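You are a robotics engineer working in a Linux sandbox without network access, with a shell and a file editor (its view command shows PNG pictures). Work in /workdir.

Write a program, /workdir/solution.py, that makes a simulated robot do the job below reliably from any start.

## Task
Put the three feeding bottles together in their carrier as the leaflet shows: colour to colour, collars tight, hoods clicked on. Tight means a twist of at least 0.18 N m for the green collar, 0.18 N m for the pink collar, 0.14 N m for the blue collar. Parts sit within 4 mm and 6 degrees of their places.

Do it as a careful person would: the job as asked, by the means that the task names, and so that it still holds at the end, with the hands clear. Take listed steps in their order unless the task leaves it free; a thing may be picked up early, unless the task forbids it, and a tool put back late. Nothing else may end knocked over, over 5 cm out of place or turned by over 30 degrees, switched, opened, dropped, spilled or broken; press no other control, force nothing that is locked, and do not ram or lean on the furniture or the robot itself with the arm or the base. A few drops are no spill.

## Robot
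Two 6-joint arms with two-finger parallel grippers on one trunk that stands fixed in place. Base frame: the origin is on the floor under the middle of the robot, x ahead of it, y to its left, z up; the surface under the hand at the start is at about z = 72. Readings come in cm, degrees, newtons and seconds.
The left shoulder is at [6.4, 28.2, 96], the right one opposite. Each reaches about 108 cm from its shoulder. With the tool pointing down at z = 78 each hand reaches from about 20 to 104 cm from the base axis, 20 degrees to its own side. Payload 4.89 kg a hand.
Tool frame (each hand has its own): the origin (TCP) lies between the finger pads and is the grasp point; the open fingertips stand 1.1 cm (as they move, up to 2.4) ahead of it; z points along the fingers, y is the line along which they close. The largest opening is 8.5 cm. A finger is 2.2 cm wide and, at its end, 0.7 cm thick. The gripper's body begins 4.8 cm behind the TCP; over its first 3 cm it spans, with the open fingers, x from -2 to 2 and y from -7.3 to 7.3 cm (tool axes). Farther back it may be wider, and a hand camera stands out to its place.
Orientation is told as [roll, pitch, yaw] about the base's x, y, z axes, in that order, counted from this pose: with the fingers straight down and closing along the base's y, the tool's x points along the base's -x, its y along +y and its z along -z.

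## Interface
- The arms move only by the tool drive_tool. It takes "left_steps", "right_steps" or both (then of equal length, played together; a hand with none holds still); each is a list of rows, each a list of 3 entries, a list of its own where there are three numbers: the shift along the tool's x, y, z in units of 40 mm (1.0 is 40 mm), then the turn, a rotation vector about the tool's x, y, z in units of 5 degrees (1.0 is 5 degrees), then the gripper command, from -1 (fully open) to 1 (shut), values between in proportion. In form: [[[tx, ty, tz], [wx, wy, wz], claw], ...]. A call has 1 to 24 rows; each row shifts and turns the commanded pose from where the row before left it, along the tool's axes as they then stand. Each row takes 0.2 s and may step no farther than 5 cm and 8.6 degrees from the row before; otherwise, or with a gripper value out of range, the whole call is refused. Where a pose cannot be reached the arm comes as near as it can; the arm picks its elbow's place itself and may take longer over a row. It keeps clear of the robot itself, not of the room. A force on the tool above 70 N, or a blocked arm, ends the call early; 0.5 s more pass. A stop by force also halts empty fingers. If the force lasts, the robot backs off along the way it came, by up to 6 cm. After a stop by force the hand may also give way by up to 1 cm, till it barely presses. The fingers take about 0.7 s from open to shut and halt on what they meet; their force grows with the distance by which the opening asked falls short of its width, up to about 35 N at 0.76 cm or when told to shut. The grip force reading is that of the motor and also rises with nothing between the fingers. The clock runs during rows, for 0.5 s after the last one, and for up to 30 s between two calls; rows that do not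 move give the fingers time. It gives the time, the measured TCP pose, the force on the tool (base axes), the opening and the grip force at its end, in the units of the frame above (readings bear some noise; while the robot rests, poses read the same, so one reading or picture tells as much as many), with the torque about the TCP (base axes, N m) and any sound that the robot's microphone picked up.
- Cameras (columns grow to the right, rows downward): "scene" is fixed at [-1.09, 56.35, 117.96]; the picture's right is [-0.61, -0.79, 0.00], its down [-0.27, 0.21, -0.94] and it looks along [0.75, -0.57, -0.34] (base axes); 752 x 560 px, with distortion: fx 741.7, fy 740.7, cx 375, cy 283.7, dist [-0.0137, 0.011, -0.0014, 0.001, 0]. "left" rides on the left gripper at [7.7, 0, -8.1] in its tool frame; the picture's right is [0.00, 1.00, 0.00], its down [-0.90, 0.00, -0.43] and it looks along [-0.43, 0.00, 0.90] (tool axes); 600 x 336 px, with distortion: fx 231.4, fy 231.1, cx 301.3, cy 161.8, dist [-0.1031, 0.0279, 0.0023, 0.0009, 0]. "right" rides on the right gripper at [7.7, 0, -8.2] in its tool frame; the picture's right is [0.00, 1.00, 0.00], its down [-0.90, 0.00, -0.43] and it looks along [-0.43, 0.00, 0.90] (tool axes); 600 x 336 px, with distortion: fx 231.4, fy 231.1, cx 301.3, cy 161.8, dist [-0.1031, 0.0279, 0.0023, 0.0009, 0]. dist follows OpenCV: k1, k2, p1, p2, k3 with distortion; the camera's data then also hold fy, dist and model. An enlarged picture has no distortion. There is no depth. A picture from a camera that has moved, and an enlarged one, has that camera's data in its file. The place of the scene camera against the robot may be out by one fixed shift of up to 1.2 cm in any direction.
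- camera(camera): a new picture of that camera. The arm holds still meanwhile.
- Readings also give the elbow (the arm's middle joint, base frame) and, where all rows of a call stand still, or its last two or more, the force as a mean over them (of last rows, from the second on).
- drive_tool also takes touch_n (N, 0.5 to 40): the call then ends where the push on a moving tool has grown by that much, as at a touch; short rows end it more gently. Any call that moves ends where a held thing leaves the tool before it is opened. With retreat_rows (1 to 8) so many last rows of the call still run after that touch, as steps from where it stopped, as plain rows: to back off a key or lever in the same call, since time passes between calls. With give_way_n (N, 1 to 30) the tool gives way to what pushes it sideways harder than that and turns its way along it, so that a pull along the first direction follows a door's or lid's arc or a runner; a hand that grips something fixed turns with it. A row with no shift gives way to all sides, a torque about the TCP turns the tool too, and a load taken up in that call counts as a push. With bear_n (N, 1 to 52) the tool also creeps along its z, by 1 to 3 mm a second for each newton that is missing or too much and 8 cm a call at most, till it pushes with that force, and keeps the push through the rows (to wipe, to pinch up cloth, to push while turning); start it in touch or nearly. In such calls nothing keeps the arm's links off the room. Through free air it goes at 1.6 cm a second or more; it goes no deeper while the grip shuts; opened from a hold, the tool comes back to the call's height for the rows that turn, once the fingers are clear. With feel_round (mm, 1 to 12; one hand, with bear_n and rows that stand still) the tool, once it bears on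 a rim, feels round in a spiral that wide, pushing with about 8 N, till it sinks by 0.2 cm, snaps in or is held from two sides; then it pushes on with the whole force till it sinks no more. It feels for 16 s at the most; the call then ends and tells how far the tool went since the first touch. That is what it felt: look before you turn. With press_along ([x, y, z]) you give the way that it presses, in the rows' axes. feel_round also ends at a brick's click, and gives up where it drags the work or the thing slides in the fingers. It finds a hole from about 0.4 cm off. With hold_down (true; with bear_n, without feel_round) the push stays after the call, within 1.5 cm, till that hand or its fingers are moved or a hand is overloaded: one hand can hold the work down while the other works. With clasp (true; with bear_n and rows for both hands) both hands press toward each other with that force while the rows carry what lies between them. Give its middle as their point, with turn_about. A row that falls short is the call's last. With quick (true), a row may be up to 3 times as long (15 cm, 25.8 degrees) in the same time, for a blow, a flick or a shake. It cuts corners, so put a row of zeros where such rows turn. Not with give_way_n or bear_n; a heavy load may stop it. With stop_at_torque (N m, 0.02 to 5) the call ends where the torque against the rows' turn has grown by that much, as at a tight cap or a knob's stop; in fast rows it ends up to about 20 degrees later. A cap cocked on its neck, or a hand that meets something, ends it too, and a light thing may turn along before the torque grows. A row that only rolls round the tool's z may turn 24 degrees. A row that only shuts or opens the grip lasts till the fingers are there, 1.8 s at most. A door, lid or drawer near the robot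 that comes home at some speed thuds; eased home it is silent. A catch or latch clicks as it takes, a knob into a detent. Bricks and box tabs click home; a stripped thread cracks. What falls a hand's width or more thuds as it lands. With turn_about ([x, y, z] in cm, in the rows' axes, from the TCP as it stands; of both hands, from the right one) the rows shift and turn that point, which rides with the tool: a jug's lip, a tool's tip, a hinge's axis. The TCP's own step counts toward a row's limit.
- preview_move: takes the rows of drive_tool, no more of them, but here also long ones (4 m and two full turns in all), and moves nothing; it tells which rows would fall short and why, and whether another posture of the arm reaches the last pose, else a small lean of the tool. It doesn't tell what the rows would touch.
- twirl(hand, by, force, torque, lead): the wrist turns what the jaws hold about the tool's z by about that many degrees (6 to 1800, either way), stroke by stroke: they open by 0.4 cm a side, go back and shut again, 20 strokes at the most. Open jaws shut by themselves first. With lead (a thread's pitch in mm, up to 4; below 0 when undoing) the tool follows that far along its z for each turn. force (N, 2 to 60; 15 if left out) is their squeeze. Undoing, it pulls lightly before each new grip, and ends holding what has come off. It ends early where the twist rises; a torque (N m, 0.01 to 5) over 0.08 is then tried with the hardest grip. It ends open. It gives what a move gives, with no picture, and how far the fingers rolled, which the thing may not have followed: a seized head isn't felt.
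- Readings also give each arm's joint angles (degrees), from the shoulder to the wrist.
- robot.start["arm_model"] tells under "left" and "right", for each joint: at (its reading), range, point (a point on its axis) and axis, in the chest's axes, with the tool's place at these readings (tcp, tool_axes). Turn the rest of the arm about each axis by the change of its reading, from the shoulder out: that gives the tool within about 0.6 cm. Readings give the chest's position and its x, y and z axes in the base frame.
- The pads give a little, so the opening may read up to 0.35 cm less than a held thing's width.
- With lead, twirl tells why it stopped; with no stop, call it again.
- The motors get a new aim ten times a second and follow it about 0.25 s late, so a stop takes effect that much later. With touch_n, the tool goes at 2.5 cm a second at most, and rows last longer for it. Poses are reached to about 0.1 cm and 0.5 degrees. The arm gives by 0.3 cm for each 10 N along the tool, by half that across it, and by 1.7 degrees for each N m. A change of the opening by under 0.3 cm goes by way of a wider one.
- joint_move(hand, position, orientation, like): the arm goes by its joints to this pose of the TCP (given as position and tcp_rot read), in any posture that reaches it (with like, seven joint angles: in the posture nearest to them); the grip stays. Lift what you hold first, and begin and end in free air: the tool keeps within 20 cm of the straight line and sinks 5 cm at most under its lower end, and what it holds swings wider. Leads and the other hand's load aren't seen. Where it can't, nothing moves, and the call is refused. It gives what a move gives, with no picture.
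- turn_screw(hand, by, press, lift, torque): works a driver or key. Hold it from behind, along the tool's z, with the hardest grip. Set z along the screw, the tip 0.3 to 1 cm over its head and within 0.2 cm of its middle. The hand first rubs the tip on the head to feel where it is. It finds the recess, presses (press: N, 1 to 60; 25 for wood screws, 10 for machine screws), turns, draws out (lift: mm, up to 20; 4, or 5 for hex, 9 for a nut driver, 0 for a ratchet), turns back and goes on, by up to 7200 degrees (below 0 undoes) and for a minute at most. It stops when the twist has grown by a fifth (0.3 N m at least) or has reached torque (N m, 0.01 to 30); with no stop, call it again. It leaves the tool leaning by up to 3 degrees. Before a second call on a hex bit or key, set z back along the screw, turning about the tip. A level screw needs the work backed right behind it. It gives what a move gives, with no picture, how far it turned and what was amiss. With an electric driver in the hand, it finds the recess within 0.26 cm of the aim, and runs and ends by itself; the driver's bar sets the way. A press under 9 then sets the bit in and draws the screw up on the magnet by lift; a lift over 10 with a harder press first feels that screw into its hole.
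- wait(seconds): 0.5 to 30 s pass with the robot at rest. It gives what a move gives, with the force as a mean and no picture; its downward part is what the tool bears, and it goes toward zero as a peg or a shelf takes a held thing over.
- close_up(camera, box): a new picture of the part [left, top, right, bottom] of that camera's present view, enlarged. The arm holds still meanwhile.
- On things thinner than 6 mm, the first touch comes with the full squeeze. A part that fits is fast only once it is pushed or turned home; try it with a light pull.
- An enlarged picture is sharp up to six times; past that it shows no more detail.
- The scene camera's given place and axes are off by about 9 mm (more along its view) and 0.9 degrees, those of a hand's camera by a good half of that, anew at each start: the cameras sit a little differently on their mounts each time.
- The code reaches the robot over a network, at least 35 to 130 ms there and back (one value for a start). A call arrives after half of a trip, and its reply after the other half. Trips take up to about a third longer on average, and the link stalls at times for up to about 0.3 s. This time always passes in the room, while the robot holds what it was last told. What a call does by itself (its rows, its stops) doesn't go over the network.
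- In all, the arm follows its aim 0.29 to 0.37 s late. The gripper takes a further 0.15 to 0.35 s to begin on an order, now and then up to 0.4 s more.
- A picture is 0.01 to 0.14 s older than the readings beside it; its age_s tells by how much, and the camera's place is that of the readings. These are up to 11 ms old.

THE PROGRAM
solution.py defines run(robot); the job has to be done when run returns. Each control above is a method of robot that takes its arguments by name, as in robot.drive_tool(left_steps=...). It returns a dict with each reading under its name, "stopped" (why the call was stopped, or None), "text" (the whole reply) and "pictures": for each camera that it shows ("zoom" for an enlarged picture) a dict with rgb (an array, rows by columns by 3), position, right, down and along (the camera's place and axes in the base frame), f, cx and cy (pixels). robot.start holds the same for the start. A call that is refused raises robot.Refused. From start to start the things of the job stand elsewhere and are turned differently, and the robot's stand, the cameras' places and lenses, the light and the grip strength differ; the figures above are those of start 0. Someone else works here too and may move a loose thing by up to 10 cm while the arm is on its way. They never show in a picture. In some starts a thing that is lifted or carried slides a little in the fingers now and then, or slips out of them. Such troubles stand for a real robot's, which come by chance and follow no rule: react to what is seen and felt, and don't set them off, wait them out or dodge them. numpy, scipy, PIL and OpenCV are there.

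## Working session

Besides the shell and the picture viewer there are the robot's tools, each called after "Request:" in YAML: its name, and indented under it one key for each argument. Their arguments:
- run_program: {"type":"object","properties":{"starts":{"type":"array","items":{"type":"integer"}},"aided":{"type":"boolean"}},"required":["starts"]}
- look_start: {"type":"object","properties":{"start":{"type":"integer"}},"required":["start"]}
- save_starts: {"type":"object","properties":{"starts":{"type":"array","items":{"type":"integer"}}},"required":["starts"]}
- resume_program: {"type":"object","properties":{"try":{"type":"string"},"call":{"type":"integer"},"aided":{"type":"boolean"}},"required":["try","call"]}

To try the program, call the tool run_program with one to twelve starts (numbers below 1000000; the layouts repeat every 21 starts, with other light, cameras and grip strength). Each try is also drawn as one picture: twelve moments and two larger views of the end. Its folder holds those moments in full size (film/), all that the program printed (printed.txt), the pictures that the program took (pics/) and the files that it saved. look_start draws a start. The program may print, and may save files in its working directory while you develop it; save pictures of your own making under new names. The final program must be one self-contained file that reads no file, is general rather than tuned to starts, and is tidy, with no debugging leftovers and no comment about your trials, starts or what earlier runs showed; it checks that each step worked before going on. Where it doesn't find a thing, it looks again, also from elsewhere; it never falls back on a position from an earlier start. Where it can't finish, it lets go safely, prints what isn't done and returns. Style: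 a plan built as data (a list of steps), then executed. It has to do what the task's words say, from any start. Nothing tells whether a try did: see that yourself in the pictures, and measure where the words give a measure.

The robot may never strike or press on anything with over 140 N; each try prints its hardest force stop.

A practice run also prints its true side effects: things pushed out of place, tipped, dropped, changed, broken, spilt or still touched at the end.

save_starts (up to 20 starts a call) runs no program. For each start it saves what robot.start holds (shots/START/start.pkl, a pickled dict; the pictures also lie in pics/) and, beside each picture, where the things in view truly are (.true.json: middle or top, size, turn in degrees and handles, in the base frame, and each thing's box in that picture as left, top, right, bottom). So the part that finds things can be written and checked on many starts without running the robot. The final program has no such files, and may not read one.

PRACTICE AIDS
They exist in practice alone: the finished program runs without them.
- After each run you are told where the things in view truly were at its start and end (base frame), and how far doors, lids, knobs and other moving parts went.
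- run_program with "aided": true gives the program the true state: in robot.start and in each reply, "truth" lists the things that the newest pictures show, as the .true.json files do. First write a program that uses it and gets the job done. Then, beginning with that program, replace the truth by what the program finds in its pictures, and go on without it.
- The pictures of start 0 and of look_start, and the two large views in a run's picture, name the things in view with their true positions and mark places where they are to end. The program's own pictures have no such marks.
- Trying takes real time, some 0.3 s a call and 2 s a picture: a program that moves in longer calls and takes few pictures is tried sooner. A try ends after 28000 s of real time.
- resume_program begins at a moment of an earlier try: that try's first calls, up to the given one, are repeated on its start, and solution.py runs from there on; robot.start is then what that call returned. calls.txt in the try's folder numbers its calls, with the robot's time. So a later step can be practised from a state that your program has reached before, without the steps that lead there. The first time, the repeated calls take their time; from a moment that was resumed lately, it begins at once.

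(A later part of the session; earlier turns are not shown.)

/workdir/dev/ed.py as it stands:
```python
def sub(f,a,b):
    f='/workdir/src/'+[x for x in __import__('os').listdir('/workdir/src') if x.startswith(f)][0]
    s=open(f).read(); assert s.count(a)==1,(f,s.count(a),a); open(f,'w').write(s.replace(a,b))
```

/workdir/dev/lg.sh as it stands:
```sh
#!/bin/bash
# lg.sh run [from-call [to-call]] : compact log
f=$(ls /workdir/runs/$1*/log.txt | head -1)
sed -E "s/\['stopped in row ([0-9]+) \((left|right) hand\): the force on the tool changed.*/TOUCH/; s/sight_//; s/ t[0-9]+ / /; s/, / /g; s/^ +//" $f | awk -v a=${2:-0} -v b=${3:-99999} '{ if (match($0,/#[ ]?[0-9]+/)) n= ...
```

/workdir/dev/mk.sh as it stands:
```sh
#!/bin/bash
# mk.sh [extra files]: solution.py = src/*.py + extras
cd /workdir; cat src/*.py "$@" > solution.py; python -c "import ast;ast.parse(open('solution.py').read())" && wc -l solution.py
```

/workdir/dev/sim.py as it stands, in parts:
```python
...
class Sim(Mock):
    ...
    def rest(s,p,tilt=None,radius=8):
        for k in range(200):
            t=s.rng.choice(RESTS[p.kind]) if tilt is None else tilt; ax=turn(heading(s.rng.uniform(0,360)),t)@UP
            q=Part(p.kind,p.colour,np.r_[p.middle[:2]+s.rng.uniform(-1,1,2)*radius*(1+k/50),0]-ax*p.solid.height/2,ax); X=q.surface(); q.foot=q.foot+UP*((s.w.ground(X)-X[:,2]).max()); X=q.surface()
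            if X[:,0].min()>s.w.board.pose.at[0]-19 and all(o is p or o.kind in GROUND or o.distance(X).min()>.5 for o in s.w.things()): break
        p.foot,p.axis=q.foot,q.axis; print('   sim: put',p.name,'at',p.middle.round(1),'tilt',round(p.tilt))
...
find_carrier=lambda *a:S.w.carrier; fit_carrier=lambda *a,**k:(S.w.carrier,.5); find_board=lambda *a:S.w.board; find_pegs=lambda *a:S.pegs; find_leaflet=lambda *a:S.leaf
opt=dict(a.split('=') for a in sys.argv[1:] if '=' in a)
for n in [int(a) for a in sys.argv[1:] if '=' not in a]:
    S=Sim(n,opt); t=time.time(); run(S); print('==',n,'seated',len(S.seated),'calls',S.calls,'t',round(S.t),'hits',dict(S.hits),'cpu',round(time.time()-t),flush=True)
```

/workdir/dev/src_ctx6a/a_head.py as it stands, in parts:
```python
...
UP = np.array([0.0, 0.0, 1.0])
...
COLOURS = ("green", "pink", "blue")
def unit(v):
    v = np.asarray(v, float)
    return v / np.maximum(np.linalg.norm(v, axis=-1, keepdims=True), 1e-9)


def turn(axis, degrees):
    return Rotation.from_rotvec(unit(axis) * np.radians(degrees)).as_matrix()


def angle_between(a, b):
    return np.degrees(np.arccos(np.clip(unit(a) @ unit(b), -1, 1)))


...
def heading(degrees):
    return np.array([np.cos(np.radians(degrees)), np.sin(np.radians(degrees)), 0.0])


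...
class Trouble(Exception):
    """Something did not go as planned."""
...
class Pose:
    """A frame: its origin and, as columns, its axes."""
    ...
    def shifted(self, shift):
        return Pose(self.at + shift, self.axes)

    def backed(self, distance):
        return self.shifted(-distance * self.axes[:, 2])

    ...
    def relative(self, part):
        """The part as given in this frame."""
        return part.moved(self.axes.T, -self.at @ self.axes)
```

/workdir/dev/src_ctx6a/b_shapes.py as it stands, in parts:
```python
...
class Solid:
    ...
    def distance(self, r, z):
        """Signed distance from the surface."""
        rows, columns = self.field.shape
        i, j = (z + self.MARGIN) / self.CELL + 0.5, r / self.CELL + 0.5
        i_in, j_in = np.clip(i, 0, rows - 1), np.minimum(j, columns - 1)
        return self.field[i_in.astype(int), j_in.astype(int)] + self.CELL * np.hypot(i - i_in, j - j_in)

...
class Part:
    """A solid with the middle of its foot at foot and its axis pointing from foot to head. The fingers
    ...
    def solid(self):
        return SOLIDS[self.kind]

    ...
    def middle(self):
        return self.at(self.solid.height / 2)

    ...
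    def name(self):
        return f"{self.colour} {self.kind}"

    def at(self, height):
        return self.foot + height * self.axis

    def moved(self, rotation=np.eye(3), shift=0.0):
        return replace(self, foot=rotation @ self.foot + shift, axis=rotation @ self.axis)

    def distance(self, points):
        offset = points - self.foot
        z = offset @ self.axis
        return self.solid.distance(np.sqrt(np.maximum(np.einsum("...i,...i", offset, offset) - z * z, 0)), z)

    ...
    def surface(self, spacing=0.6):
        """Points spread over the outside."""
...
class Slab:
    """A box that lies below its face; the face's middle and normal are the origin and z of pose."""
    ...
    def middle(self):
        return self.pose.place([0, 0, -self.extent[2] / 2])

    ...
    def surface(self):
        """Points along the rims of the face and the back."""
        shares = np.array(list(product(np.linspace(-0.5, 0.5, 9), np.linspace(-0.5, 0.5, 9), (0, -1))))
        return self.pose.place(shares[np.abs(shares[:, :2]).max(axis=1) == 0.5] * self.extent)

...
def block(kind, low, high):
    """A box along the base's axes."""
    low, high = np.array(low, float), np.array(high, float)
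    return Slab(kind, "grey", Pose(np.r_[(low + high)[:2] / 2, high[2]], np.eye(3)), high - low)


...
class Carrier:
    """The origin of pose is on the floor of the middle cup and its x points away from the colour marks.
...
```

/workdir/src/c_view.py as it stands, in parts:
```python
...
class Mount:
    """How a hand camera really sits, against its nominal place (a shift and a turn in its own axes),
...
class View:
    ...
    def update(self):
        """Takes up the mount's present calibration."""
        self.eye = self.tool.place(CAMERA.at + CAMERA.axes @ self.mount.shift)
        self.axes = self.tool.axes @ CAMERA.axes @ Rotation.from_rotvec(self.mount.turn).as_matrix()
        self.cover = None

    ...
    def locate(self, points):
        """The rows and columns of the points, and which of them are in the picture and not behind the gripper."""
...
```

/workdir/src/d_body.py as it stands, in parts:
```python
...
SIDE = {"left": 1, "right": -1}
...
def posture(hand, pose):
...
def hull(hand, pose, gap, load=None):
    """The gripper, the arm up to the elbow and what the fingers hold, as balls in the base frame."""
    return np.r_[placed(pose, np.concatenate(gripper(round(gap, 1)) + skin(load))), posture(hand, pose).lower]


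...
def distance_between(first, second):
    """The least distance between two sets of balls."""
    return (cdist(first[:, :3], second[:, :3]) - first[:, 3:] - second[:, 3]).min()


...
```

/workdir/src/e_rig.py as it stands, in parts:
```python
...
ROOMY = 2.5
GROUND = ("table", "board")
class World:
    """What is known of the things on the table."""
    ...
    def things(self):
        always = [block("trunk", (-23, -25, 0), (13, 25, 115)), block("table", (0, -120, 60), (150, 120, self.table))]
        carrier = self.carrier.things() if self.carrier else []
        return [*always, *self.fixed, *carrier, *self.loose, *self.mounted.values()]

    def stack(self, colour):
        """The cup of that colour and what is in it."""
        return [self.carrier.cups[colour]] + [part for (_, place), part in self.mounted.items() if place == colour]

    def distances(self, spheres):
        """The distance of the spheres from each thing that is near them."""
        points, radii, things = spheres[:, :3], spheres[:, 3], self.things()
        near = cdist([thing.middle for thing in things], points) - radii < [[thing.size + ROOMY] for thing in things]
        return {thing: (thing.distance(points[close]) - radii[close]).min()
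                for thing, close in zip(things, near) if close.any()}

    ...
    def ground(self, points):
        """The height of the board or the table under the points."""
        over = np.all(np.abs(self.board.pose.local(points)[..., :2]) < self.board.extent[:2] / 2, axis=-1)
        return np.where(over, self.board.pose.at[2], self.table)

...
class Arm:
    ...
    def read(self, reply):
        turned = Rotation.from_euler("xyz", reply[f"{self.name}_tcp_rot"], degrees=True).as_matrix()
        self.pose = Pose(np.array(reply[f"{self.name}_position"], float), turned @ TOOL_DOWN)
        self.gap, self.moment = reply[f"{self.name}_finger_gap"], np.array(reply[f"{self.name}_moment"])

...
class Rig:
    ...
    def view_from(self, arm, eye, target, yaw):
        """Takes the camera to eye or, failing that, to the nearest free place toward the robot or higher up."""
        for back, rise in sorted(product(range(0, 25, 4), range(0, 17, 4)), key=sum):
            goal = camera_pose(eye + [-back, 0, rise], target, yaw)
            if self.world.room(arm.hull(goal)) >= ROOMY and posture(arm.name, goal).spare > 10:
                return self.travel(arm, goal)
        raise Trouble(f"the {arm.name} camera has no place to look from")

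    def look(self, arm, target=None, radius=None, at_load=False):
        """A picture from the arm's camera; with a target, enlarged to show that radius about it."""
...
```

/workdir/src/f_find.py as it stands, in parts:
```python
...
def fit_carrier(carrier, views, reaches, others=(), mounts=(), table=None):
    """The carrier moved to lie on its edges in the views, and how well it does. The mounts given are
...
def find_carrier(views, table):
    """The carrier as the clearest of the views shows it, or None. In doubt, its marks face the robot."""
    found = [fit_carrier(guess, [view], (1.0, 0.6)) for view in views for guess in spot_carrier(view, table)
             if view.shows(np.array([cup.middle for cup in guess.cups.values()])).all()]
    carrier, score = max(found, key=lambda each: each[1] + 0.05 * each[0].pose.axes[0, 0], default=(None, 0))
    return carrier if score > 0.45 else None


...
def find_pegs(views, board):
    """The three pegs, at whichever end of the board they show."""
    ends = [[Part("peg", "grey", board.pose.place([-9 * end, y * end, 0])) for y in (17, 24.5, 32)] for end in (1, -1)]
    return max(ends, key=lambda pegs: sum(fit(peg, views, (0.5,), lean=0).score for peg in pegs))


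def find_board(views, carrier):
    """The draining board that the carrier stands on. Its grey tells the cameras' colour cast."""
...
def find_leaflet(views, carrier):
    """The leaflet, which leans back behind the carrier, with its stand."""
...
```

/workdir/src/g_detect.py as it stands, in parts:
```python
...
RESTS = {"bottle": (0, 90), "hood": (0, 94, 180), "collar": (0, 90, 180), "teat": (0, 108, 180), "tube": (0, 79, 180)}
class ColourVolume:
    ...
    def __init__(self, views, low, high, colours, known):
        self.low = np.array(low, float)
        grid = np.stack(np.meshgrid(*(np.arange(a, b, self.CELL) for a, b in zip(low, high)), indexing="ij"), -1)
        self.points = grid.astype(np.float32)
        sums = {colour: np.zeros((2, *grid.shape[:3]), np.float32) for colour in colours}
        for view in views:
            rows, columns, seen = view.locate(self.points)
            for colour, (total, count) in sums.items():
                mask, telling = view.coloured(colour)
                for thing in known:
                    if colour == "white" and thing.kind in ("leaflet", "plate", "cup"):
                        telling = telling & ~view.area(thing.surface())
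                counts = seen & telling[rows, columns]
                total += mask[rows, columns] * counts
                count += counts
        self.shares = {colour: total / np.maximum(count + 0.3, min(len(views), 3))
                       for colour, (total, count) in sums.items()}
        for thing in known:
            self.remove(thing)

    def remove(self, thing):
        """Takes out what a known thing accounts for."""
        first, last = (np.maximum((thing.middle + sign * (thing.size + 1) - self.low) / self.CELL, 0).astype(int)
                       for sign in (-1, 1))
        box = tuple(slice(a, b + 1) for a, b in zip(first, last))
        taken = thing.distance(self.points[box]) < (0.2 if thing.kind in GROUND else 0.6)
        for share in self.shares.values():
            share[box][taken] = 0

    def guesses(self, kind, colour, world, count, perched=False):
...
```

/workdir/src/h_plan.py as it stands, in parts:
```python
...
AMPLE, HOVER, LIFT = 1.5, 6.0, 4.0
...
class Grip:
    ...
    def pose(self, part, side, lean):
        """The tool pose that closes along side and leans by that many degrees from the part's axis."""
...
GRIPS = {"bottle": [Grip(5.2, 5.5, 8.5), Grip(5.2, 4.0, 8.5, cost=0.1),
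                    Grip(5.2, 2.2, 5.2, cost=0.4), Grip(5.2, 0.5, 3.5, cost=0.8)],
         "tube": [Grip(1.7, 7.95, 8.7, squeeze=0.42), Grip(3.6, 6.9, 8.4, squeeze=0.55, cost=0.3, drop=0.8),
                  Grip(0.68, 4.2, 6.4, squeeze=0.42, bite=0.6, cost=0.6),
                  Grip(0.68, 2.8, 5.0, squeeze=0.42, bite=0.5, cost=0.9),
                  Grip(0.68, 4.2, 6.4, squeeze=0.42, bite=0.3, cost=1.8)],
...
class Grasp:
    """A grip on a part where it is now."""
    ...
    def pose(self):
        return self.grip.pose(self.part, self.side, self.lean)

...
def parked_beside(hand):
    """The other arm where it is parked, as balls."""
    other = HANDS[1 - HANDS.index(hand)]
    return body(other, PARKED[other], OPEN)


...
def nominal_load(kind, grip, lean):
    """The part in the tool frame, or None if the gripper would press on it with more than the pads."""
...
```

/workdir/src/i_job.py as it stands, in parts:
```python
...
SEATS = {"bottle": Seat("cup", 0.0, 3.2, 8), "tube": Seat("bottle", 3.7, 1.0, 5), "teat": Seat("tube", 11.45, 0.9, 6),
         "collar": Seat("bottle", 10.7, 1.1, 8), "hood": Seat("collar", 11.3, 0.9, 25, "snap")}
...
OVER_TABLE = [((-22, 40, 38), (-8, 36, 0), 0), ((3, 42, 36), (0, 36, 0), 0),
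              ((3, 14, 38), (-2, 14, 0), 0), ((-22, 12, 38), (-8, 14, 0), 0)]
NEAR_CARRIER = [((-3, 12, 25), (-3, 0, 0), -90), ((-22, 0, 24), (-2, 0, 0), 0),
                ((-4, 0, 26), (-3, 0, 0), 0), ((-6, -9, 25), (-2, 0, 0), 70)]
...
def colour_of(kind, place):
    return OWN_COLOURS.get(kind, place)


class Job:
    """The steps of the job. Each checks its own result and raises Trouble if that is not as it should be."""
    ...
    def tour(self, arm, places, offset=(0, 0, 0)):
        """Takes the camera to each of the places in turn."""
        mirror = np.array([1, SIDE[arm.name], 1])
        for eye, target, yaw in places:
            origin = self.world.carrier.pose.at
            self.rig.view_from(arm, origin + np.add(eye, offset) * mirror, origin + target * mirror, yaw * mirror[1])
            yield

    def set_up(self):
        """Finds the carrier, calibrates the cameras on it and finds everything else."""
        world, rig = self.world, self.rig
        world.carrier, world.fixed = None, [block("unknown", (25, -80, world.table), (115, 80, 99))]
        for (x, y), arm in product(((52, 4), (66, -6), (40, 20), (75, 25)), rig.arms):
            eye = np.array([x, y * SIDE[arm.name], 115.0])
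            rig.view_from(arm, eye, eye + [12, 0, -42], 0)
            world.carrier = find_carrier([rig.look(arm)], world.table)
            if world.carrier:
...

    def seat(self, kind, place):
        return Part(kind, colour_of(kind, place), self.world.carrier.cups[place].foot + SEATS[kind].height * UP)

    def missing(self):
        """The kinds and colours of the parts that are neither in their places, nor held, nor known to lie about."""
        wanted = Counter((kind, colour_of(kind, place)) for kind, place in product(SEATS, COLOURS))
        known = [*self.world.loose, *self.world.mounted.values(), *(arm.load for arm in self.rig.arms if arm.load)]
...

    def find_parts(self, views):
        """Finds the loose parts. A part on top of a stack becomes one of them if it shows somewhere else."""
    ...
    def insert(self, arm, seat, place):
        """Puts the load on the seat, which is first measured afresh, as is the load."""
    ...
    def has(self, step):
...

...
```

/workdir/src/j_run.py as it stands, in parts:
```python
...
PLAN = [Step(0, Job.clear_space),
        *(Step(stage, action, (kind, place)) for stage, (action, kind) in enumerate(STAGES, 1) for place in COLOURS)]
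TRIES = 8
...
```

```bash
cd /workdir; ls -la runs/024_start28 | head -20; cat runs/024_start28/printed.txt | tail; cat runs/024_start28/log.txt | tail -5 | cut -c1-250; tail -3 runs/024_start28/calls.txt | cut -c1-200; free -m; nproc; cat /sys/fs/cgroup/memory.max /sys/fs/cgroup/memory.peak /sys/fs/cgroup/memory.events 2>/dev/null; dmesg 2>/dev/null | tail -5; grep -h "^cpu" runs/024_start*/log.txt; df -h /workdir | tail -1
```

```text
total 1340
drwxr-xr-x  4 agent agent    4096 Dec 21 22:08 .
drwxr-xr-x 73 agent agent    4096 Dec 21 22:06 ..
-rw-r--r--  1 agent agent    1791 Jan  1  1970 calls.txt
drwxr-xr-x  2 agent agent    4096 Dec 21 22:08 film
-rw-r--r--  1 agent agent 1247722 Jan  1  1970 film.png
-rw-r--r--  1 agent agent       0 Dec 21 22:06 log.txt
drwxr-xr-x  2 agent agent    4096 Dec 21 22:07 pics
-rw-r--r--  1 agent agent       0 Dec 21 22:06 printed.txt
-rw-r--r--  1 agent agent  100899 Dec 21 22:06 solution.py
89 56.7 s close_up
90 56.7 s close_up
91 56.8 s close_up
               total        used        free      shared  buff/cache   available
Mem:            3987         360        3504          13         353        3627
Swap:              0           0           0
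2
cpu 58 calls 804 time 1239.7
cpu 50 calls 768 time 1156.2
cpu 81 calls 841 time 1338.2
cpu 58 calls 830 time 1319.0
cpu 76 calls 860 time 1326.5
cpu 90 calls 842 time 1313.0
cpu 78 calls 806 time 1247.9
cpu 59 calls 797 time 1254.3
cpu 98 calls 859 time 1342.9
/dev/vda        252G  4.2G   78G   6% /
```

```bash
cd /workdir && export OMP_NUM_THREADS=1; python - <<'E'
import sys; sys.path.insert(0,'dev')
from ed import sub
sub('g','''        self.low = np.array(low, float)
        grid = np.stack(np.meshgrid(*(np.arange(a, b, self.CELL) for a, b in zip(low, high)), indexing="ij"), -1)
        self.points = grid.astype(np.float32)
        sums = {colour: np.zeros((2, *grid.shape[:3]), np.float32) for colour in colours}
        for view in views:
            rows, columns, seen = view.locate(self.points)
''','''        self.low = np.array(low, float)
        steps = [np.arange(a, b, self.CELL).astype(np.float32) for a, b in zip(low, high)]
        self.points = np.stack(np.meshgrid(*steps, indexing="ij"), -1)
        sums = {colour: np.zeros((2, *self.points.shape[:3]), np.float32) for colour in colours}
        for view in views:
            rows, columns, seen = map(np.array, zip(*map(view.locate, self.points)))
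''')
sub('g','''        taken = thing.distance(self.points[box]) < (0.2 if thing.kind in GROUND else 0.6)
        for share in self.shares.values():
            share[box][taken] = 0
''','''        for layer, points in enumerate(self.points[box]):
            taken = thing.distance(points) < (0.2 if thing.kind in GROUND else 0.6)
            for share in self.shares.values():
                share[box][layer][taken] = 0
''')
s=open('src/i_job.py').read()
a=s.index('    def set_up(self):'); b=s.index('    def seat(self, kind, place):')
new='''    def seek_carrier(self):
        """Looks for the carrier from high over the table, with one camera and from one place after another."""
        world, rig = self.world, self.rig
        world.carrier, world.fixed = None, [block("unknown", (25, -80, world.table), (115, 80, 99))]
        for (x, y), arm in product(((52, 4), (66, -6), (40, 20), (75, 25)), rig.arms):
            eye = np.array([x, y * SIDE[arm.name], 115.0])
            rig.view_from(arm, eye, eye + [12, 0, -42], 0)
            world.carrier = find_carrier([rig.look(arm)], world.table)
            if world.carrier:
                return
        raise Trouble("the carrier is not to be seen")

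    def calibrate(self):
        """Measures the carrier and the cameras' mounts together. Gives the whole pictures taken on the way."""
        world, rig = self.world, self.rig
        behind = world.carrier.pose.at[0] + 18
        world.fixed = [block("unknown", (20, -70, world.table), (100, 70, 83)),
                       block("unknown", (behind, -70, world.table), (behind + 20, 70, 98.5))]
        views, zooms = [], []
        for arm in rig.arms:
            for i, _ in enumerate(self.tour(arm, OVER_TABLE + NEAR_CARRIER)):
                views.append(rig.look(arm))
                zooms += [rig.look(arm, (dot.foot + 2 * cup.middle) / 3, 5)
                          for dot, cup in zip(world.carrier.dots, world.carrier.cups.values()) if i > 1]
        mounts = [arm.mount for arm in rig.arms]
        carrier, score = fit_carrier(world.carrier, zooms, (2, 1.2, 0.7, 0.4, 0.25, 0.2), mounts=mounts, table=world.table)
        if score < 0.35:
            for arm in rig.arms:
                arm.mount = Mount()
            raise Trouble("the cameras could not be calibrated on the carrier")
        for view in views:
            view.update()
        world.carrier, world.table = carrier, carrier.pose.at[2] - Carrier.RISE
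        return views

    def set_up(self):
        """Finds the carrier, calibrates the cameras on it and finds everything else."""
        world = self.world
        self.seek_carrier()
        views = self.calibrate()
        world.board = find_board(views, world.carrier)
        world.fixed = [world.board, *find_pegs(views, world.board), find_leaflet(views, world.carrier)]
        self.find_parts([view for view in views if view.eye[2] > world.table + 32])
        self.surveyed = not self.missing()

'''
open('src/i_job.py','w').write(s[:a]+new+s[b:])
E
sed -i "s/rep('calib')/rep('calib'); del Z/" /tmp/m.py; python /tmp/m.py;  (timeout 550 python dev/c11.py 023_start18:0 2>&1 | tail -8 | cut -c1-200) & timeout 550 python dev/c11.py 023_start12:510 2>&1 | tail -8 | cut -c1-200; wait
for s in 39 21 23 25; do echo "=== $s"; dev/lg.sh 024_start$s | cut -c1-190 | grep -B5 -A7 TROUBLE | tail -14; done
```

```text
imports 86
loaded 95 53
views 16 36 [148, 151] rss 249
calib [174, 223] rss 330
fixtures [71, 174] rss 330
volume [135, 187] rss 330
parts [133, 166] rss 330
023_start12:510 8 found 5 of 5 mounted 10 10 maxd 0.05 minsc 0.63 missing [] [('collar', 0.99, 0.71), ('teat', 0.84, 0.7), ('teat', 0.81, 0.69)] 6s
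023_start18:0 8 found 15 of 15 mounted 0 0 maxd 0.39 minsc 0.36 missing [] [] 21s
=== 39
find_parts #91 bo0.57 bo0.57 bo0.55 co0.75 ho0.73 co0.72 co0.72 ho0.72 ho0.71 te0.66 te0.64 tu0.58 tu0.52 tu0.50 te0.46
>clear_space #91
>make_room #91
loose #97 white tube sc 0.42 d [-0.05 0.06 -0.1] ERR [-0.04 0.1 0.11] tilt 88.0/87
TROUBLE #97 the white tube needs another grasp
>clear_space #97
>make_room #97
loose #101 white tube sc 0.47 d [-0.03 0.05 0.03] ERR [-0.07 0.15 0.13] tilt 87.9/87
loose #103 white tube sc 0.36 d [0.03 -0.04 0.08] ERR [-0.05 0.1 0.22] tilt 91.1/87
close_on #109 left w0.68 gap 0.8 lean -90
>set_aside #110
# 113 left {'touch_n': 3} [50.77 -17.35 76.58] gap 0.8 F [0.3 0.4 0.2] M [0.01 -0.01 -0.02] TOUCH
=== 21
load #477 gap 4.92 sc 0.74 change 0.04 ERR [-0.01 0.01 0.02] tilt 0.5/0
# 481 right {'touch_n': 8} [74.63 -11.14 87.64] gap 4.92 F [-1.2 0.3 0.5] M [-0.01 -0.01 -0.03] TOUCH
# 482 right {'bear_n': 11.2 'feel_round': 3} [74.81 -11.18 86.99] gap 4.92 F [0.6 -0.6 3.1] M [0.04 0.05 0.01] ['the right tool went since the first touch: [0.2 -0.02 -0.62]' 'stopped in row
feel moved [0.18 -0.04 -0.65]
lower #482 False short 0.38 off [0.18 0.03] F [0.6 -0.6 3.1] gap 4.92
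TROUBLE #483 the blue collar stopped short of its place
>put #483 collar blue
standing #492 blue bottle sc 0.49 d [0.04 0.07 -0.0] ERR [0.08 0.04 -0.02] tilt 0.0/0
load #494 gap 4.92 sc 0.70 change 0.06 ERR [-0.05 -0.03 0.05] tilt 0.5/1
# 500 right {'touch_n': 8} [74.62 -11.12 86.72] gap 4.92 F [-0.7 -0.7 1.3] M [0.01 -0.08 0.02] TOUCH
lower #500 True short 0.16 off [-0.0 0.01] F [-0.7 -0.7 1.3] gap 4.92
inspect #504 blue collar sc 0.64 d [-0.15 -0.01 0.14] ERR [0.03 0.02 0.01] tilt 0.5/0
>tighten #506 collar green
=== 23
>put #154 bottle blue
loose #158 blue bottle sc 0.68 d [0.01 -0.08 -0.01] ERR [-0.0 0.02 -0.03] tilt 89.9/90
loose #160 blue bottle sc 0.76 d [0.01 0.0 -0.0] ERR [0.0 0.02 -0.03] tilt 90.1/90
close_on #166 left w5.2 gap 5.13 lean -50
# 169 left {} [66.15 32.28 97.14] gap 3.89 F [-0.2 0.9 -1.5] M [-0.18 -0.01 -0.02] ['heard: thud' 'stopped in row 13 (left hand): the held thing left the tool; the commanded pose is now the 
TROUBLE #169 the blue bottle has left the fingers
>survey #169
find_parts #195 bo0.75 ho0.82 ho0.79 ho0.75 co0.74 co0.71 co0.70 tu0.60 te0.60 te0.57 tu0.55 tu0.54 te0.54
>put #195 bottle blue
loose #200 blue bottle sc 0.74 d [0.07 0.03 0.05] ERR [-0.02 0.03 -0.04] tilt 89.7/90
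loose #202 blue bottle sc 0.81 d [-0.01 -0.01 -0.0] ERR [-0.03 0.01 -0.04] tilt 90.1/90
close_on #208 left w5.2 gap 5.21 lean -50
standing #218 grey cup sc 0.33 d [-0.01 -0.05 0.0] 
=== 25
# 257 left {'touch_n': 5} [59.84 1.94 87.84] gap 1.64 F [0.0 -0.4 0.0] M [0.01 0.03 0.0] TOUCH
lower #257 True short -0.01 off [0.06 0.07] F [0.0 -0.4 0.0] gap 1.64
inspect #261 white tube sc 0.50 d [0.06 -0.04 0.01] ERR [0.02 -0.08 0.04] tilt 0.9/0
>put #263 tube blue
loose #269 white tube sc 0.36 d [0.68 0.54 -0.03] ERR [-0.06 0.14 0.11] tilt 81.3/79
TROUBLE #269 the white tube needs another grasp
>put #269 tube blue
loose #275 white tube sc 0.24 d [0.03 -0.22 -0.09] ERR [-0.03 -0.08 0.01] tilt 79.1/79
loose #277 white tube sc 0.16 d [0.03 -0.06 -0.05] ERR [-0.01 -0.14 -0.03] tilt 79.3/79
close_on #282 left w1.7 gap 1.64 lean 50
standing #294 blue bottle sc 0.49 d [-0.04 -0.0 0.0] ERR [-0.03 -0.01 -0.01] tilt 0.0/0
load #296 gap 1.64 sc 0.55 change 0.25 ERR [0.04 -0.13 -0.0] tilt 1.5/2
# 302 left {'touch_n': 5} [60.28 -5.47 87.55] gap 1.64 F [-0.3 0.3 -0.2] M [0.03 -0.01 -0.02] TOUCH
```

```bash
cd /workdir && grep -A1 "# 482" runs/024_start21/log.txt | cut -c1-500; grep -h "feel moved" -A1 runs/02[34]_start*/log.txt | grep lower | cut -c1-110; echo; for f in runs/02[34]_start*/log.txt; do grep -h "screw_down" $f | awk '{printf "%s ", $NF}'; done; echo; grep -h "  stroke" runs/02[34]_start*/log.txt | sed 's/.*M \[//; s/\].*//' | awk -F', ' '{printf "%s ", $3}'; echo; grep -h PREVIEW runs/02[34]_start*/log.txt | cut -c1-200 | head; grep -hc crack runs/02[34]_start*/log.txt | sort | uniq -c
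```

```text
    # 482 right {'bear_n': 11.2, 'feel_round': 3} [74.81, -11.18, 86.99] gap 4.92 F [0.6, -0.6, 3.1] M [0.04, 0.05, 0.01] ['the right tool went since the first touch: [0.2, -0.02, -0.62]', 'stopped in row 3 (right hand): it sank and bears again, or is held from two sides; the commanded pose is now t']
  feel moved [0.18, -0.04, -0.65]
  lower #380 t555 True short 0.00 off [0.1, -0.1] F [-0.1, 0.6, 1.0] gap 2.5
  lower #484 t712 True short -0.13 off [0.14, -0.01] F [-0.9, 1.6, 7.5] gap 4.99
  lower #382 t514 True short 0.01 off [0.0, -0.08] F [-0.3, 0.4, 1.7] gap 2.5
  lower #502 t676 True short -0.02 off [0.27, 0.12] F [-2.1, 0.7, 7.9] gap 5.08
  lower #405 t514 True short -0.03 off [0.16, 0.06] F [-0.5, -0.3, -0.6] gap 2.55
  lower #484 t614 True short -0.06 off [0.05, 0.11] F [0.0, -0.2, 0.1] gap 2.53
  lower #553 t704 True short -0.01 off [0.01, 0.03] F [0.1, 0.5, 1.0] gap 5.05
  lower #867 t1270 True short 0.04 off [0.07, 0.05] F [-1.0, 0.1, 2.6] gap 4.9
  lower #452 t653 True short -0.03 off [-0.06, 0.06] F [-0.8, -2.1, 11.2] gap 2.57
  lower #487 t702 True short 0.08 off [0.04, 0.2] F [0.4, 0.3, 1.6] gap 5.07
  lower #557 t815 False short 0.98 off [0.09, -0.2] F [-0.1, 0.7, 7.6] gap 4.92
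  lower #347 t452 True short 0.06 off [0.14, -0.18] F [0.1, 2.3, 7.3] gap 2.48
  lower #482 t639 False short 0.38 off [0.18, 0.03] F [0.6, -0.6, 3.1] gap 4.92
  lower #401 t562 True short -0.05 off [0.2, 0.21] F [-1.5, 0.3, 9.0] gap 2.53
  lower #338 t444 True short -0.08 off [0.1, -0.32] F [0.8, 2.1, 7.8] gap 2.56
  lower #374 t508 True short -0.10 off [0.26, 0.05] F [-2.9, 0.2, 9.9] gap 2.5
  lower #445 t621 True short -0.02 off [-0.34, -0.26] F [4.1, 1.6, 7.5] gap 4.9
  lower #514 t729 True short -0.13 off [-0.14, -0.02] F [1.1, 0.1, 8.1] gap 5.08
  lower #537 t726 True short -0.06 off [0.01, 0.16] F [-1.5, -3.7, 8.1] gap 4.94
  lower #401 t554 True short -0.04 off [-0.16, 0.16] F [0.3, -1.1, 6.4] gap 2.55
  lower #436 t614 True short -0.06 off [0.17, -0.28] F [0.0, 3.2, 9.5] gap 2.54
  lower #408 t533 True short -0.02 off [0.07, -0.18] F [0.1, 2.8, 6.7] gap 2.54
  lower #474 t636 True short -0.06 off [-0.07, 0.19] F [-0.5, -1.4, 7.3] gap 4.96
  lower #321 t429 True short -0.03 off [0.04, -0.0] F [0.2, -0.5, 0.8] gap 2.56

700 700 770 700 700 770 700 700 770 700 700 770 700 700 770 700 700 770 700 700 770 700 700 770 700 700 770 700 700 770 700 700 770 700 700 770 700 700 770 700 700 770 700 700 770 700 700 770 
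0.47 0.43 0.45 0.47 0.43 0.4 0.47 0.45 0.43 0.42 0.48 0.45 0.44 0.5 0.48 0.42 0.49 0.36 0.48 0.48 0.48 0.4 0.6 0.4 0.53 0.48 0.38 0.44 0.48 0.37 0.42 0.45 0.5 0.46 0.42 0.44 0.54 0.4 0.47 0.43 0.43 0.44 0.42 0.44 0.42 0.51 0.54 0.39 
     18 0
```

```bash
cd /workdir && export OMP_NUM_THREADS=1; cat > dev/gen.py <<'E'
# random mock worlds (100..): parts drawn from the known layouts' pools, jittered
import glob,pickle,sys
for f in sorted(glob.glob('/workdir/src/*.py')): exec(compile(open(f).read(),f,'exec'))
W=[pickle.load(open(f'/workdir/dev/worlds/{n}.pkl','rb')) for n in range(20)]
def mk(D):
    w=World(); w.carrier=Carrier(Pose(D['c'],np.eye(3)),COLOURS); w.board=Slab('board','slate',Pose(D['c']+[-6,0,-.6],np.eye(3)),np.array([30,74,1.]))
    w.fixed=[w.board,Slab('leaflet','paper',Pose(*D['leaf']),np.array([29.7,42,17.]))]+[Part('peg','grey',w.board.pose.place([-9,y,0])) for y in(17,24.5,32)]; return w
pool={}; gaps={}
for D in W:
    w=mk(D); w.loose=[Part(*a) for a in D['parts']]
    for p in w.loose:
        pool.setdefault(p.kind,[]).append(p.moved(shift=-np.r_[D['c'][:2],0])); X=p.surface()
        for o in w.things():
            if o is not p and o.kind not in GROUND: gaps.setdefault(o.kind if o.kind in('leaflet','peg','plate','cup','trunk') else 'part',[]).append(o.distance(X).min())
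print({k:np.sort(v)[:6].round(1).tolist() for k,v in gaps.items()})
print('carrier',sorted({tuple(D['c'][:2].round()) for D in W}))
print('leaf',[(D['leaf'][0]-D['c'])[:2].round().tolist() for D in W])
for n in range(int(sys.argv[1]),int(sys.argv[2])):
    r=np.random.default_rng(n); A,B=W[r.integers(20)],W[r.integers(20)]
    D=dict(c=A['c'],leaf=(B['leaf'][0]-B['c']+A['c'],B['leaf'][1])); w=mk(D)
    for kind,place in product(SEATS,COLOURS):
        while True:
            p=pool[kind][r.integers(60)].moved(shift=np.r_[D['c'][:2],0]); p.colour=colour_of(kind,place)
            if min(abs(p.tilt-t) for t in RESTS[kind])>3:
                q=p.moved(shift=np.array([0,r.uniform(-6,6),0]) if abs(p.middle[1]-D['c'][1])<30 else np.array([r.uniform(-3,3),0,0]))
                if abs((q.surface()[:,2]-w.ground(q.surface())).min())>.25: continue
            else:
                ax=turn(heading(r.uniform(0,360)),min(RESTS[kind],key=lambda t:abs(t-p.tilt)))@UP
                q=Part(kind,p.colour,np.r_[p.middle[:2]+r.uniform(-4,4,2),0]-ax*p.solid.height/2,ax); X=q.surface(); g=w.ground(X)
                if np.ptp(g)>0: continue
                q.foot=q.foot+UP*(g-X[:,2]).max()
            X=q.surface()
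            if X[:,0].min()>D['c'][0]-27 and all(o.kind in GROUND or o.distance(X).min()>(1.5 if isinstance(o,Part) and o.kind not in('peg','cup') else .8) for o in w.things()): break
        w.loose.append(q)
    D['parts']=[(p.kind,p.colour,p.foot,p.axis) for p in w.loose]; pickle.dump(D,open(f'/workdir/dev/worlds/{n}.pkl','wb'))
E
timeout 550 python dev/gen.py 100 220 | cut -c1-700; dev/mk.sh
```

```text
{'trunk': [15.8, 16.1, 16.2, 16.3, 16.4, 17.0], 'leaflet': [1.2, 1.5, 2.2, 3.1, 4.0, 4.1], 'peg': [0.2, 0.4, 0.4, 0.4, 0.4, 0.6], 'plate': [1.0, 1.3, 1.3, 1.4, 1.8, 1.9], 'cup': [2.6, 2.8, 3.4, 3.5, 4.0, 4.0], 'part': [0.3, 0.3, 1.2, 1.2, 1.3, 1.3]}
carrier [(np.float64(54.0), np.float64(-13.0)), (np.float64(55.0), np.float64(-8.0)), (np.float64(55.0), np.float64(-3.0)), (np.float64(59.0), np.float64(-8.0)), (np.float64(59.0), np.float64(2.0)), (np.float64(59.0), np.float64(7.0)), (np.float64(60.0), np.float64(-13.0)), (np.float64(60.0), np.float64(2.0)), (np.float64(64.0), np.float64(-8.0)), (np.float64(64.0), np.float64(-3.0)), (np.float64(64.0), np.float64(2.0)), (np.float64(65.0), np.float64(-8.0)), (np.float64(65.0), np.float64(2.0)), (np.float64(69.0), np.float64(-8.0)), (np.float64(69.0), np.float64(-3.0)), (np.float64(75.0), np.float64(-3.0))]
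leaf [[22.0, -10.0], [21.0, -3.0], [21.0, 0.0], [21.0, -8.0], [22.0, 1.0], [22.0, 2.0], [21.0, 3.0], [21.0, -4.0], [21.0, -6.0], [20.0, -3.0], [21.0, 2.0], [19.0, -7.0], [22.0, -0.0], [20.0, 1.0], [20.0, 2.0], [21.0, 2.0], [21.0, 0.0], [19.0, 6.0], [19.0, 0.0], [19.0, 3.0]]
1916 solution.py
```

```bash
cd /workdir && export OMP_NUM_THREADS=1; mkdir -p /tmp/st; cat > dev/stress.sh <<'E'
#!/bin/bash
# stress.sh tag from to [opts]
export OMP_NUM_THREADS=1; tag=$1; a=$2; b=$3; shift 3
seq $a $b | xargs -P2 -I{} sh -c "timeout 1200 python /workdir/dev/sim.py $* {} > /tmp/st/${tag}_{}.txt 2>&1"
E
chmod +x dev/stress.sh; dev/stress.sh a 100 159; grep -h "^==" /tmp/st/a_*.txt | grep -v "seated 15.*hits {}" ; grep -L "All three" /tmp/st/a_*.txt
```

```text
Still running in the background as job /tmp/bash_jobs.1000/f75949d0cc63 (pid 7339).
```

```bash
cat /tmp/bash_jobs.1000/f75949d0cc63/stdout; cd /tmp/st; cat a_*.txt | grep "^Trying" | sed 's/the \(green\|pink\|blue\) /the C /g' | sort | uniq -c | sort -rn; grep -c "set down\|sim: put" a_*.txt | grep -v ":0" | tr '\n' ' '
```

```text
      2 Trying to put the bottle at the C mark: there is no way to bring the C bottle to its place.
a_119.txt:1 a_127.txt:1 a_129.txt:1 a_134.txt:1 a_149.txt:1 a_154.txt:1 
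```

```bash
cd /workdir && dev/stress.sh b 160 219 drop=0.003 move=0.05; grep -h "^==" /tmp/st/b_*.txt | grep -v "seated 15.*hits {}" ; grep -L "All three" /tmp/st/b_*.txt; cat /tmp/st/b_*.txt | grep -c "sim: put"
```

```text
Still running in the background as job /tmp/bash_jobs.1000/be73a166a155 (pid 7803).
```

```bash
cat /tmp/bash_jobs.1000/be73a166a155/stdout; cd /tmp/st; cat b_*.txt | grep "^Trying" | sed 's/the \(green\|pink\|blue\|white\|amber\) /the C /g; s/Trying to [^:]*: //' | sort | uniq -c | sort -rn
```

```text
== 160 seated 8 calls 276 t 634 hits {} cpu 52
== 161 seated 8 calls 197 t 452 hits {'teat': 6, 'tube': 3} cpu 19
== 164 seated 8 calls 192 t 458 hits {} cpu 23
== 170 seated 8 calls 298 t 685 hits {} cpu 194
== 176 seated 15 calls 435 t 985 hits {'hood': 23} cpu 45
== 177 seated 2 calls 51 t 129 hits {} cpu 92
== 178 seated 8 calls 203 t 465 hits {} cpu 24
== 183 seated 15 calls 457 t 1034 hits {'board': 3} cpu 42
== 186 seated 2 calls 70 t 169 hits {} cpu 354
== 187 seated 8 calls 250 t 572 hits {} cpu 160
== 192 seated 8 calls 202 t 483 hits {} cpu 30
== 195 seated 8 calls 266 t 622 hits {} cpu 45
== 198 seated 8 calls 219 t 511 hits {} cpu 156
== 207 seated 14 calls 461 t 1047 hits {} cpu 149
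== 210 seated 8 calls 197 t 446 hits {} cpu 21
== 216 seated 11 calls 273 t 641 hits {} cpu 139
== 218 seated 8 calls 219 t 515 hits {'tube': 1} cpu 32
/tmp/st/b_160.txt
/tmp/st/b_161.txt
/tmp/st/b_164.txt
/tmp/st/b_170.txt
/tmp/st/b_177.txt
/tmp/st/b_178.txt
/tmp/st/b_186.txt
/tmp/st/b_187.txt
/tmp/st/b_192.txt
/tmp/st/b_195.txt
/tmp/st/b_198.txt
/tmp/st/b_207.txt
/tmp/st/b_210.txt
/tmp/st/b_216.txt
/tmp/st/b_218.txt
164
     80 there is no way to bring the C teat to its place.
     20 the C tube has left the fingers.
     16 there is no way to bring the C bottle to its place.
     15 the C teat has left the fingers.
     13 the C hood has left the fingers.
     13 the C hood has been moved.
     11 there is no way to bring the C hood to its place.
     10 the C teat has been moved.
     10 the C collar has left the fingers.
      9 there is no way to bring the C collar to its place.
      9 the C bottle has left the fingers.
      8 the left hand has no free way.
      7 there is no way to bring the C tube to its place.
      7 the C tube has been moved.
      5 the C collar has been moved.
      4 the C bottle has been moved.
      2 the C teat needs another grasp.
      1 the C tube needs another grasp.
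```

```bash
cd /tmp/st; for n in 160 161 164 178 192 210 170 187 177 186 207 216; do echo "--- $n"; uniq -c b_$n.txt | cut -c4-125 | grep -v "Not done\|==" | tail -5; done
```

```text
--- 160
   1    sim: set down green collar [72.5 27.  74. ] 0
   1    sim: put amber teat at [66.5 14.9 74.2] tilt 108
   1 Trying to put the teat at the green mark: there is no way to bring the amber teat to its place.
   1    sim: set down green collar [72.5 27.  74. ] 0
   1 Trying to put the teat at the green mark: there is no way to bring the amber teat to its place.
--- 161
   1    sim: put amber teat at [37.3 29.4 75. ] tilt 0
   1    sim: put amber teat at [38.4 30.2 75. ] tilt 0
   1 Trying to put the teat at the blue mark: there is no way to bring the amber teat to its place.
   1    sim: set down pink collar [62.5 37.  74. ] 0
   7 Trying to put the teat at the blue mark: there is no way to bring the amber teat to its place.
--- 164
   1    sim: put white tube at [64.5 25.8 74.2] tilt 79
   1    sim: put amber teat at [66.7  4.9 75. ] tilt 180
   1 Trying to put the teat at the green mark: the amber teat has left the fingers.
   1    sim: put blue hood at [ 43.3 -10.6  75.5] tilt 0
   8 Trying to put the teat at the blue mark: there is no way to bring the amber teat to its place.
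--- 178
   1    sim: put amber teat at [68.3  2.1 75. ] tilt 180
   1 Trying to put the teat at the pink mark: the amber teat has left the fingers.
   1 Trying to put the teat at the blue mark: there is no way to bring the amber teat to its place.
   1    sim: set down blue collar [60.5 32.  74. ] 0
   7 Trying to put the teat at the blue mark: there is no way to bring the amber teat to its place.
--- 192
   1 Trying to put the teat at the green mark: the amber teat has been moved.
   1    sim: put blue hood at [ 60.3 -26.6  75.5] tilt 0
   1    sim: put amber teat at [69.8 11.4 75. ] tilt 180
   1 Trying to put the teat at the green mark: the amber teat has left the fingers.
   6 Trying to put the teat at the green mark: there is no way to bring the amber teat to its place.
--- 210
   1    sim: put amber teat at [70.1  0.7 75. ] tilt 180
   1 Trying to put the teat at the green mark: the amber teat has left the fingers.
   1 Trying to put the teat at the blue mark: there is no way to bring the amber teat to its place.
   1    sim: set down blue collar [65.5 22.  74. ] 0
   7 Trying to put the teat at the blue mark: there is no way to bring the amber teat to its place.
--- 170
   1 Trying to put the teat at the blue mark: there is no way to bring the amber teat to its place.
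   1    sim: set down blue collar [ 54.5 -43.   74. ] 0
   1 Trying to put the teat at the blue mark: there is no way to bring the amber teat to its place.
   1    sim: set down blue collar [ 54.5 -43.   74. ] 0
   1 Trying to put the teat at the blue mark: there is no way to bring the amber teat to its place.
--- 187
   1    sim: put amber teat at [49.4  9.6 74.2] tilt 108
   1 Trying to put the teat at the blue mark: the amber teat has left the fingers.
   1 Trying to put the teat at the blue mark: there is no way to bring the amber teat to its place.
   1    sim: set down blue collar [60.5 32.  74. ] 0
   6 Trying to put the teat at the blue mark: there is no way to bring the amber teat to its place.
--- 177
   8 Trying to put the bottle at the pink mark: the left hand has no free way.
--- 186
   1 Trying to put the bottle at the blue mark: there is no way to bring the blue bottle to its place.
   1    sim: set down white tube [59.5  1.  74.2] 79
   7 Trying to put the bottle at the blue mark: there is no way to bring the blue bottle to its place.
--- 207
   1 Trying to tighten the collar at the pink mark: the green hood has been moved.
   1    sim: put blue hood at [72.6 -1.1 75.5] tilt 180
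   1 Trying to put the hood at the blue mark: the blue hood has left the fingers.
   1    sim: put blue hood at [76.8 -7.2 74.4] tilt 94
   7 Trying to put the hood at the blue mark: there is no way to bring the blue hood to its place.
--- 216
   1    sim: set down white tube [60.5 37.  74.1] 79
   1    sim: put amber teat at [ 50.3 -11.3  75. ] tilt 0
   1    sim: put green collar at [69.4  8.9 75.2] tilt 90
   1 Trying to put the collar at the green mark: the green collar has left the fingers.
   7 Trying to put the collar at the green mark: there is no way to bring the green collar to its place.
```

```bash
cd /workdir && export OMP_NUM_THREADS=1; python - <<'E'
s=open('dev/sim.py').read()
s=s.replace("t=s.rng.choice(RESTS[p.kind]) if tilt is None else tilt;","t=s.rng.choice(RESTS[p.kind] if s.opt.get('any') or p.kind in('hood','collar') else RESTS[p.kind][p.kind=='tube':2]) if tilt is None else tilt;")
s=s.replace("opt=dict(","""_J=Job.__init__
def init(s,r):
    global J; J=s; _J(s,r)
Job.__init__=init
def why(w,arm,stands,work):
    sp=min(posture(arm.name,s[0]).spare for s in stands)
    if sp<4: return -9,f'joint{sp:.0f}'
    X=np.concatenate([hull(arm.name,*s) for s in stands]); a=X[X[:,1]*SIDE[arm.name]<0]
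    if len(a) and distance_between(a,parked_beside(arm.name))<ROOMY: return -8,'parked'
    d={t:v for t,v in w.distances(X).items() if t is not work}
    return round(min(d.values()),2),' '.join(f'{t.kind}{v:.1f}' for t,v in d.items() if v<.1)
def explain():
    w=J.world; kind=next(s.part[0] for s in PLAN if not J.has(s))
    for part in [p for p in w.loose if p.kind==kind]:
        print('  why',part.name,(part.middle-w.carrier.pose.at).round(1),part.axis.round(2),'c',w.carrier.pose.at.round())
        level=unit(np.cross(part.axis,UP) if part.tilt>5 else heading(90))
        for grip in GRIPS[kind]:
            R=[]
            for arm,lean,spin in product(J.rig.arms,range(-150,151,10),range(0,360,15)):
                side=turn(part.axis,spin)@level
                if nominal_load(kind,grip,lean) and angle_between(turn(side,lean)@part.axis,UP)<65:
                    g=Grasp(arm,part,grip,side,lean); P=g.pose
                    R.append((*why(w,arm,[(P,grip.width),(P.shifted(LIFT*UP),grip.width,P.relative(part))]+[(P.backed(b),grip.wide) for b in np.linspace(0,g.depth+HOVER,5)],part),arm.name[0],lean,spin))
            print('    ',grip.width,grip.low,sum(r[0]>.08 for r in R),[(float(r[0]),*r[1:]) for r in sorted(R,reverse=True)[:3]])
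opt=dict(""")
s+="""    if not all(map(J.has,PLAN)): explain()
"""
s=s.replace("for n in [int(a) for a in sys.argv[1:] if '=' not in a]:","TRIES=int(opt.get('tries',TRIES))\nfor n in [int(a) for a in sys.argv[1:] if '=' not in a]:")
open('dev/sim.py','w').write(s)
E
echo 177 186 160 187 161 170 207 216 | xargs -n1 -P2 -I{} true; for n in 177 186 160 187 161 207 216 198; do echo $n; done | xargs -P2 -I{} sh -c "timeout 280 python dev/sim.py any=1 tries=3 drop=0.003 move=0.05 {} > /tmp/st/c_{}.txt 2>&1"; for n in 177 186 160 187 161 207 216 198; do grep -A30 "^==" /tmp/st/c_$n.txt | cut -c1-230; done
```

```text
== 177 seated 2 calls 51 t 129 hits {} cpu 34
  why pink bottle [20.6 35.7  1. ] [ 0.87 -0.49  0.  ] c [55. -8. 74.]
     5.2 5.5 47 [(1.45, '', 'l', 90, 0), (1.45, '', 'l', -90, 180), (1.25, '', 'l', 100, 0)]
     5.2 4.0 49 [(1.45, '', 'l', 90, 0), (1.45, '', 'l', -90, 180), (1.31, '', 'l', 100, 0)]
     5.2 2.2 59 [(1.45, '', 'l', 90, 0), (1.45, '', 'l', -90, 180), (1.25, '', 'l', 100, 0)]
     5.2 0.5 62 [(1.45, '', 'l', 90, 0), (1.45, '', 'l', -90, 180), (1.25, '', 'l', 100, 0)]
== 186 seated 2 calls 70 t 169 hits {} cpu 112
  why blue bottle [15.1 26.2  1. ] [-0.96 -0.29  0.  ] c [75. -3. 74.]
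     5.2 5.5 0 [(0.08, 'leaflet0.1', 'l', 50, 15), (0.08, 'leaflet0.1', 'l', -50, 195), (-0.01, 'table-0.0 leaflet0.1', 'l', 90, 30)]
     5.2 4.0 0 [(0.02, 'leaflet0.0', 'l', 100, 15), (0.02, 'leaflet0.0', 'l', -100, 195), (-0.07, 'table-0.0 leaflet-0.1', 'l', 90, 30)]
     5.2 2.2 0 [(-0.01, 'table-0.0', 'l', 90, 30), (-0.01, 'table-0.0', 'l', -90, 210), (-0.19, 'table-0.2 leaflet0.1', 'l', 100, 30)]
     5.2 0.5 0 [(-0.01, 'table-0.0', 'l', 90, 30), (-0.01, 'table-0.0', 'l', -90, 210), (-0.19, 'table-0.2', 'l', 100, 30)]
== 160 seated 8 calls 177 t 418 hits {} cpu 16
  why amber teat [-7.6 14.2  1.4] [ 0. -0. -1.] c [69. -3. 74.]
     2.5 0.45 0 []
     1.15 2.6 0 []
== 187 seated 5 calls 123 t 287 hits {} cpu 11
  why white tube [ 7.7 -1.5  3.8] [ 0. -0. -1.] c [60.  2. 74.]
     1.7 7.95 0 []
     3.6 6.9 22 [(0.33, '', 'r', 140, 30), (0.33, '', 'r', -140, 210), (0.33, '', 'r', -140, 195)]
     0.68 4.2 42 [(2.32, '', 'r', -150, 195), (2.32, '', 'r', -150, 180), (2.3, '', 'l', -150, 105)]
     0.68 2.8 53 [(3.12, '', 'r', -150, 180), (2.82, '', 'r', -150, 195), (2.77, '', 'l', -150, 105)]
     0.68 4.2 42 [(2.32, '', 'r', -150, 195), (2.32, '', 'r', -150, 180), (2.22, '', 'l', -150, 105)]
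== 161 seated 8 calls 197 t 452 hits {'teat': 6, 'tube': 3} cpu 18
  why amber teat [8.6 0.9 1.4] [-0. -0. -1.] c [59.  7. 74.]
     2.5 0.45 0 []
     1.15 2.6 0 []
== 207 seated 14 calls 461 t 1047 hits {} cpu 79
  why blue hood [12.3 -9.2  0.8] [ 0.1  -0.99 -0.07] c [64.  2. 74.]
     5.06 0.5 0 [(-0.11, 'leaflet-0.1', 'r', 100, 0), (-0.11, 'leaflet-0.1', 'r', -100, 180), (-0.11, 'leaflet-0.1', 'l', 100, 0)]
== 216 seated 11 calls 273 t 641 hits {} cpu 65
  why green collar [9.9 1.9 1.6] [-0.02  1.    0.  ] c [59.  7. 74.]
     5.04 0.25 0 [(0.03, 'board0.0 bottle0.1', 'r', 80, 345), (0.03, 'board0.0 bottle0.1', 'r', -80, 165), (0.03, 'board0.0 bottle0.1', 'l', 80, 345)]
== 198 seated 8 calls 219 t 511 hits {} cpu 40
  why amber teat [ 8.1 -8.4  0.4] [-0.8  -0.52 -0.31] c [69. -8. 74.]
     2.5 0.45 0 [(-0.22, 'board-0.2 bottle0.1', 'r', 90, 0), (-0.22, 'board-0.2 bottle0.1', 'r', -90, 180), (-0.22, 'board-0.2 bottle0.1', 'l', 90, 0)]
     1.15 2.6 0 [(-0.94, 'table-0.8 board-0.9 plate-0.2 cup-0.6 bottle-0.5', 'r', -60, 150), (-0.96, 'table-0.9 board-1.0 plate-0.2 cup-0.2 bottle-0.2', 'r', 70, 330), (-0.96, 'table-0.9 board-1.0 plate-0.2 cup-0.2 bottle-0.2', 'rxargs: warning: options --max-args and --replace/-I/-i are mutually exclusive, ignoring previous --max-args value
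```

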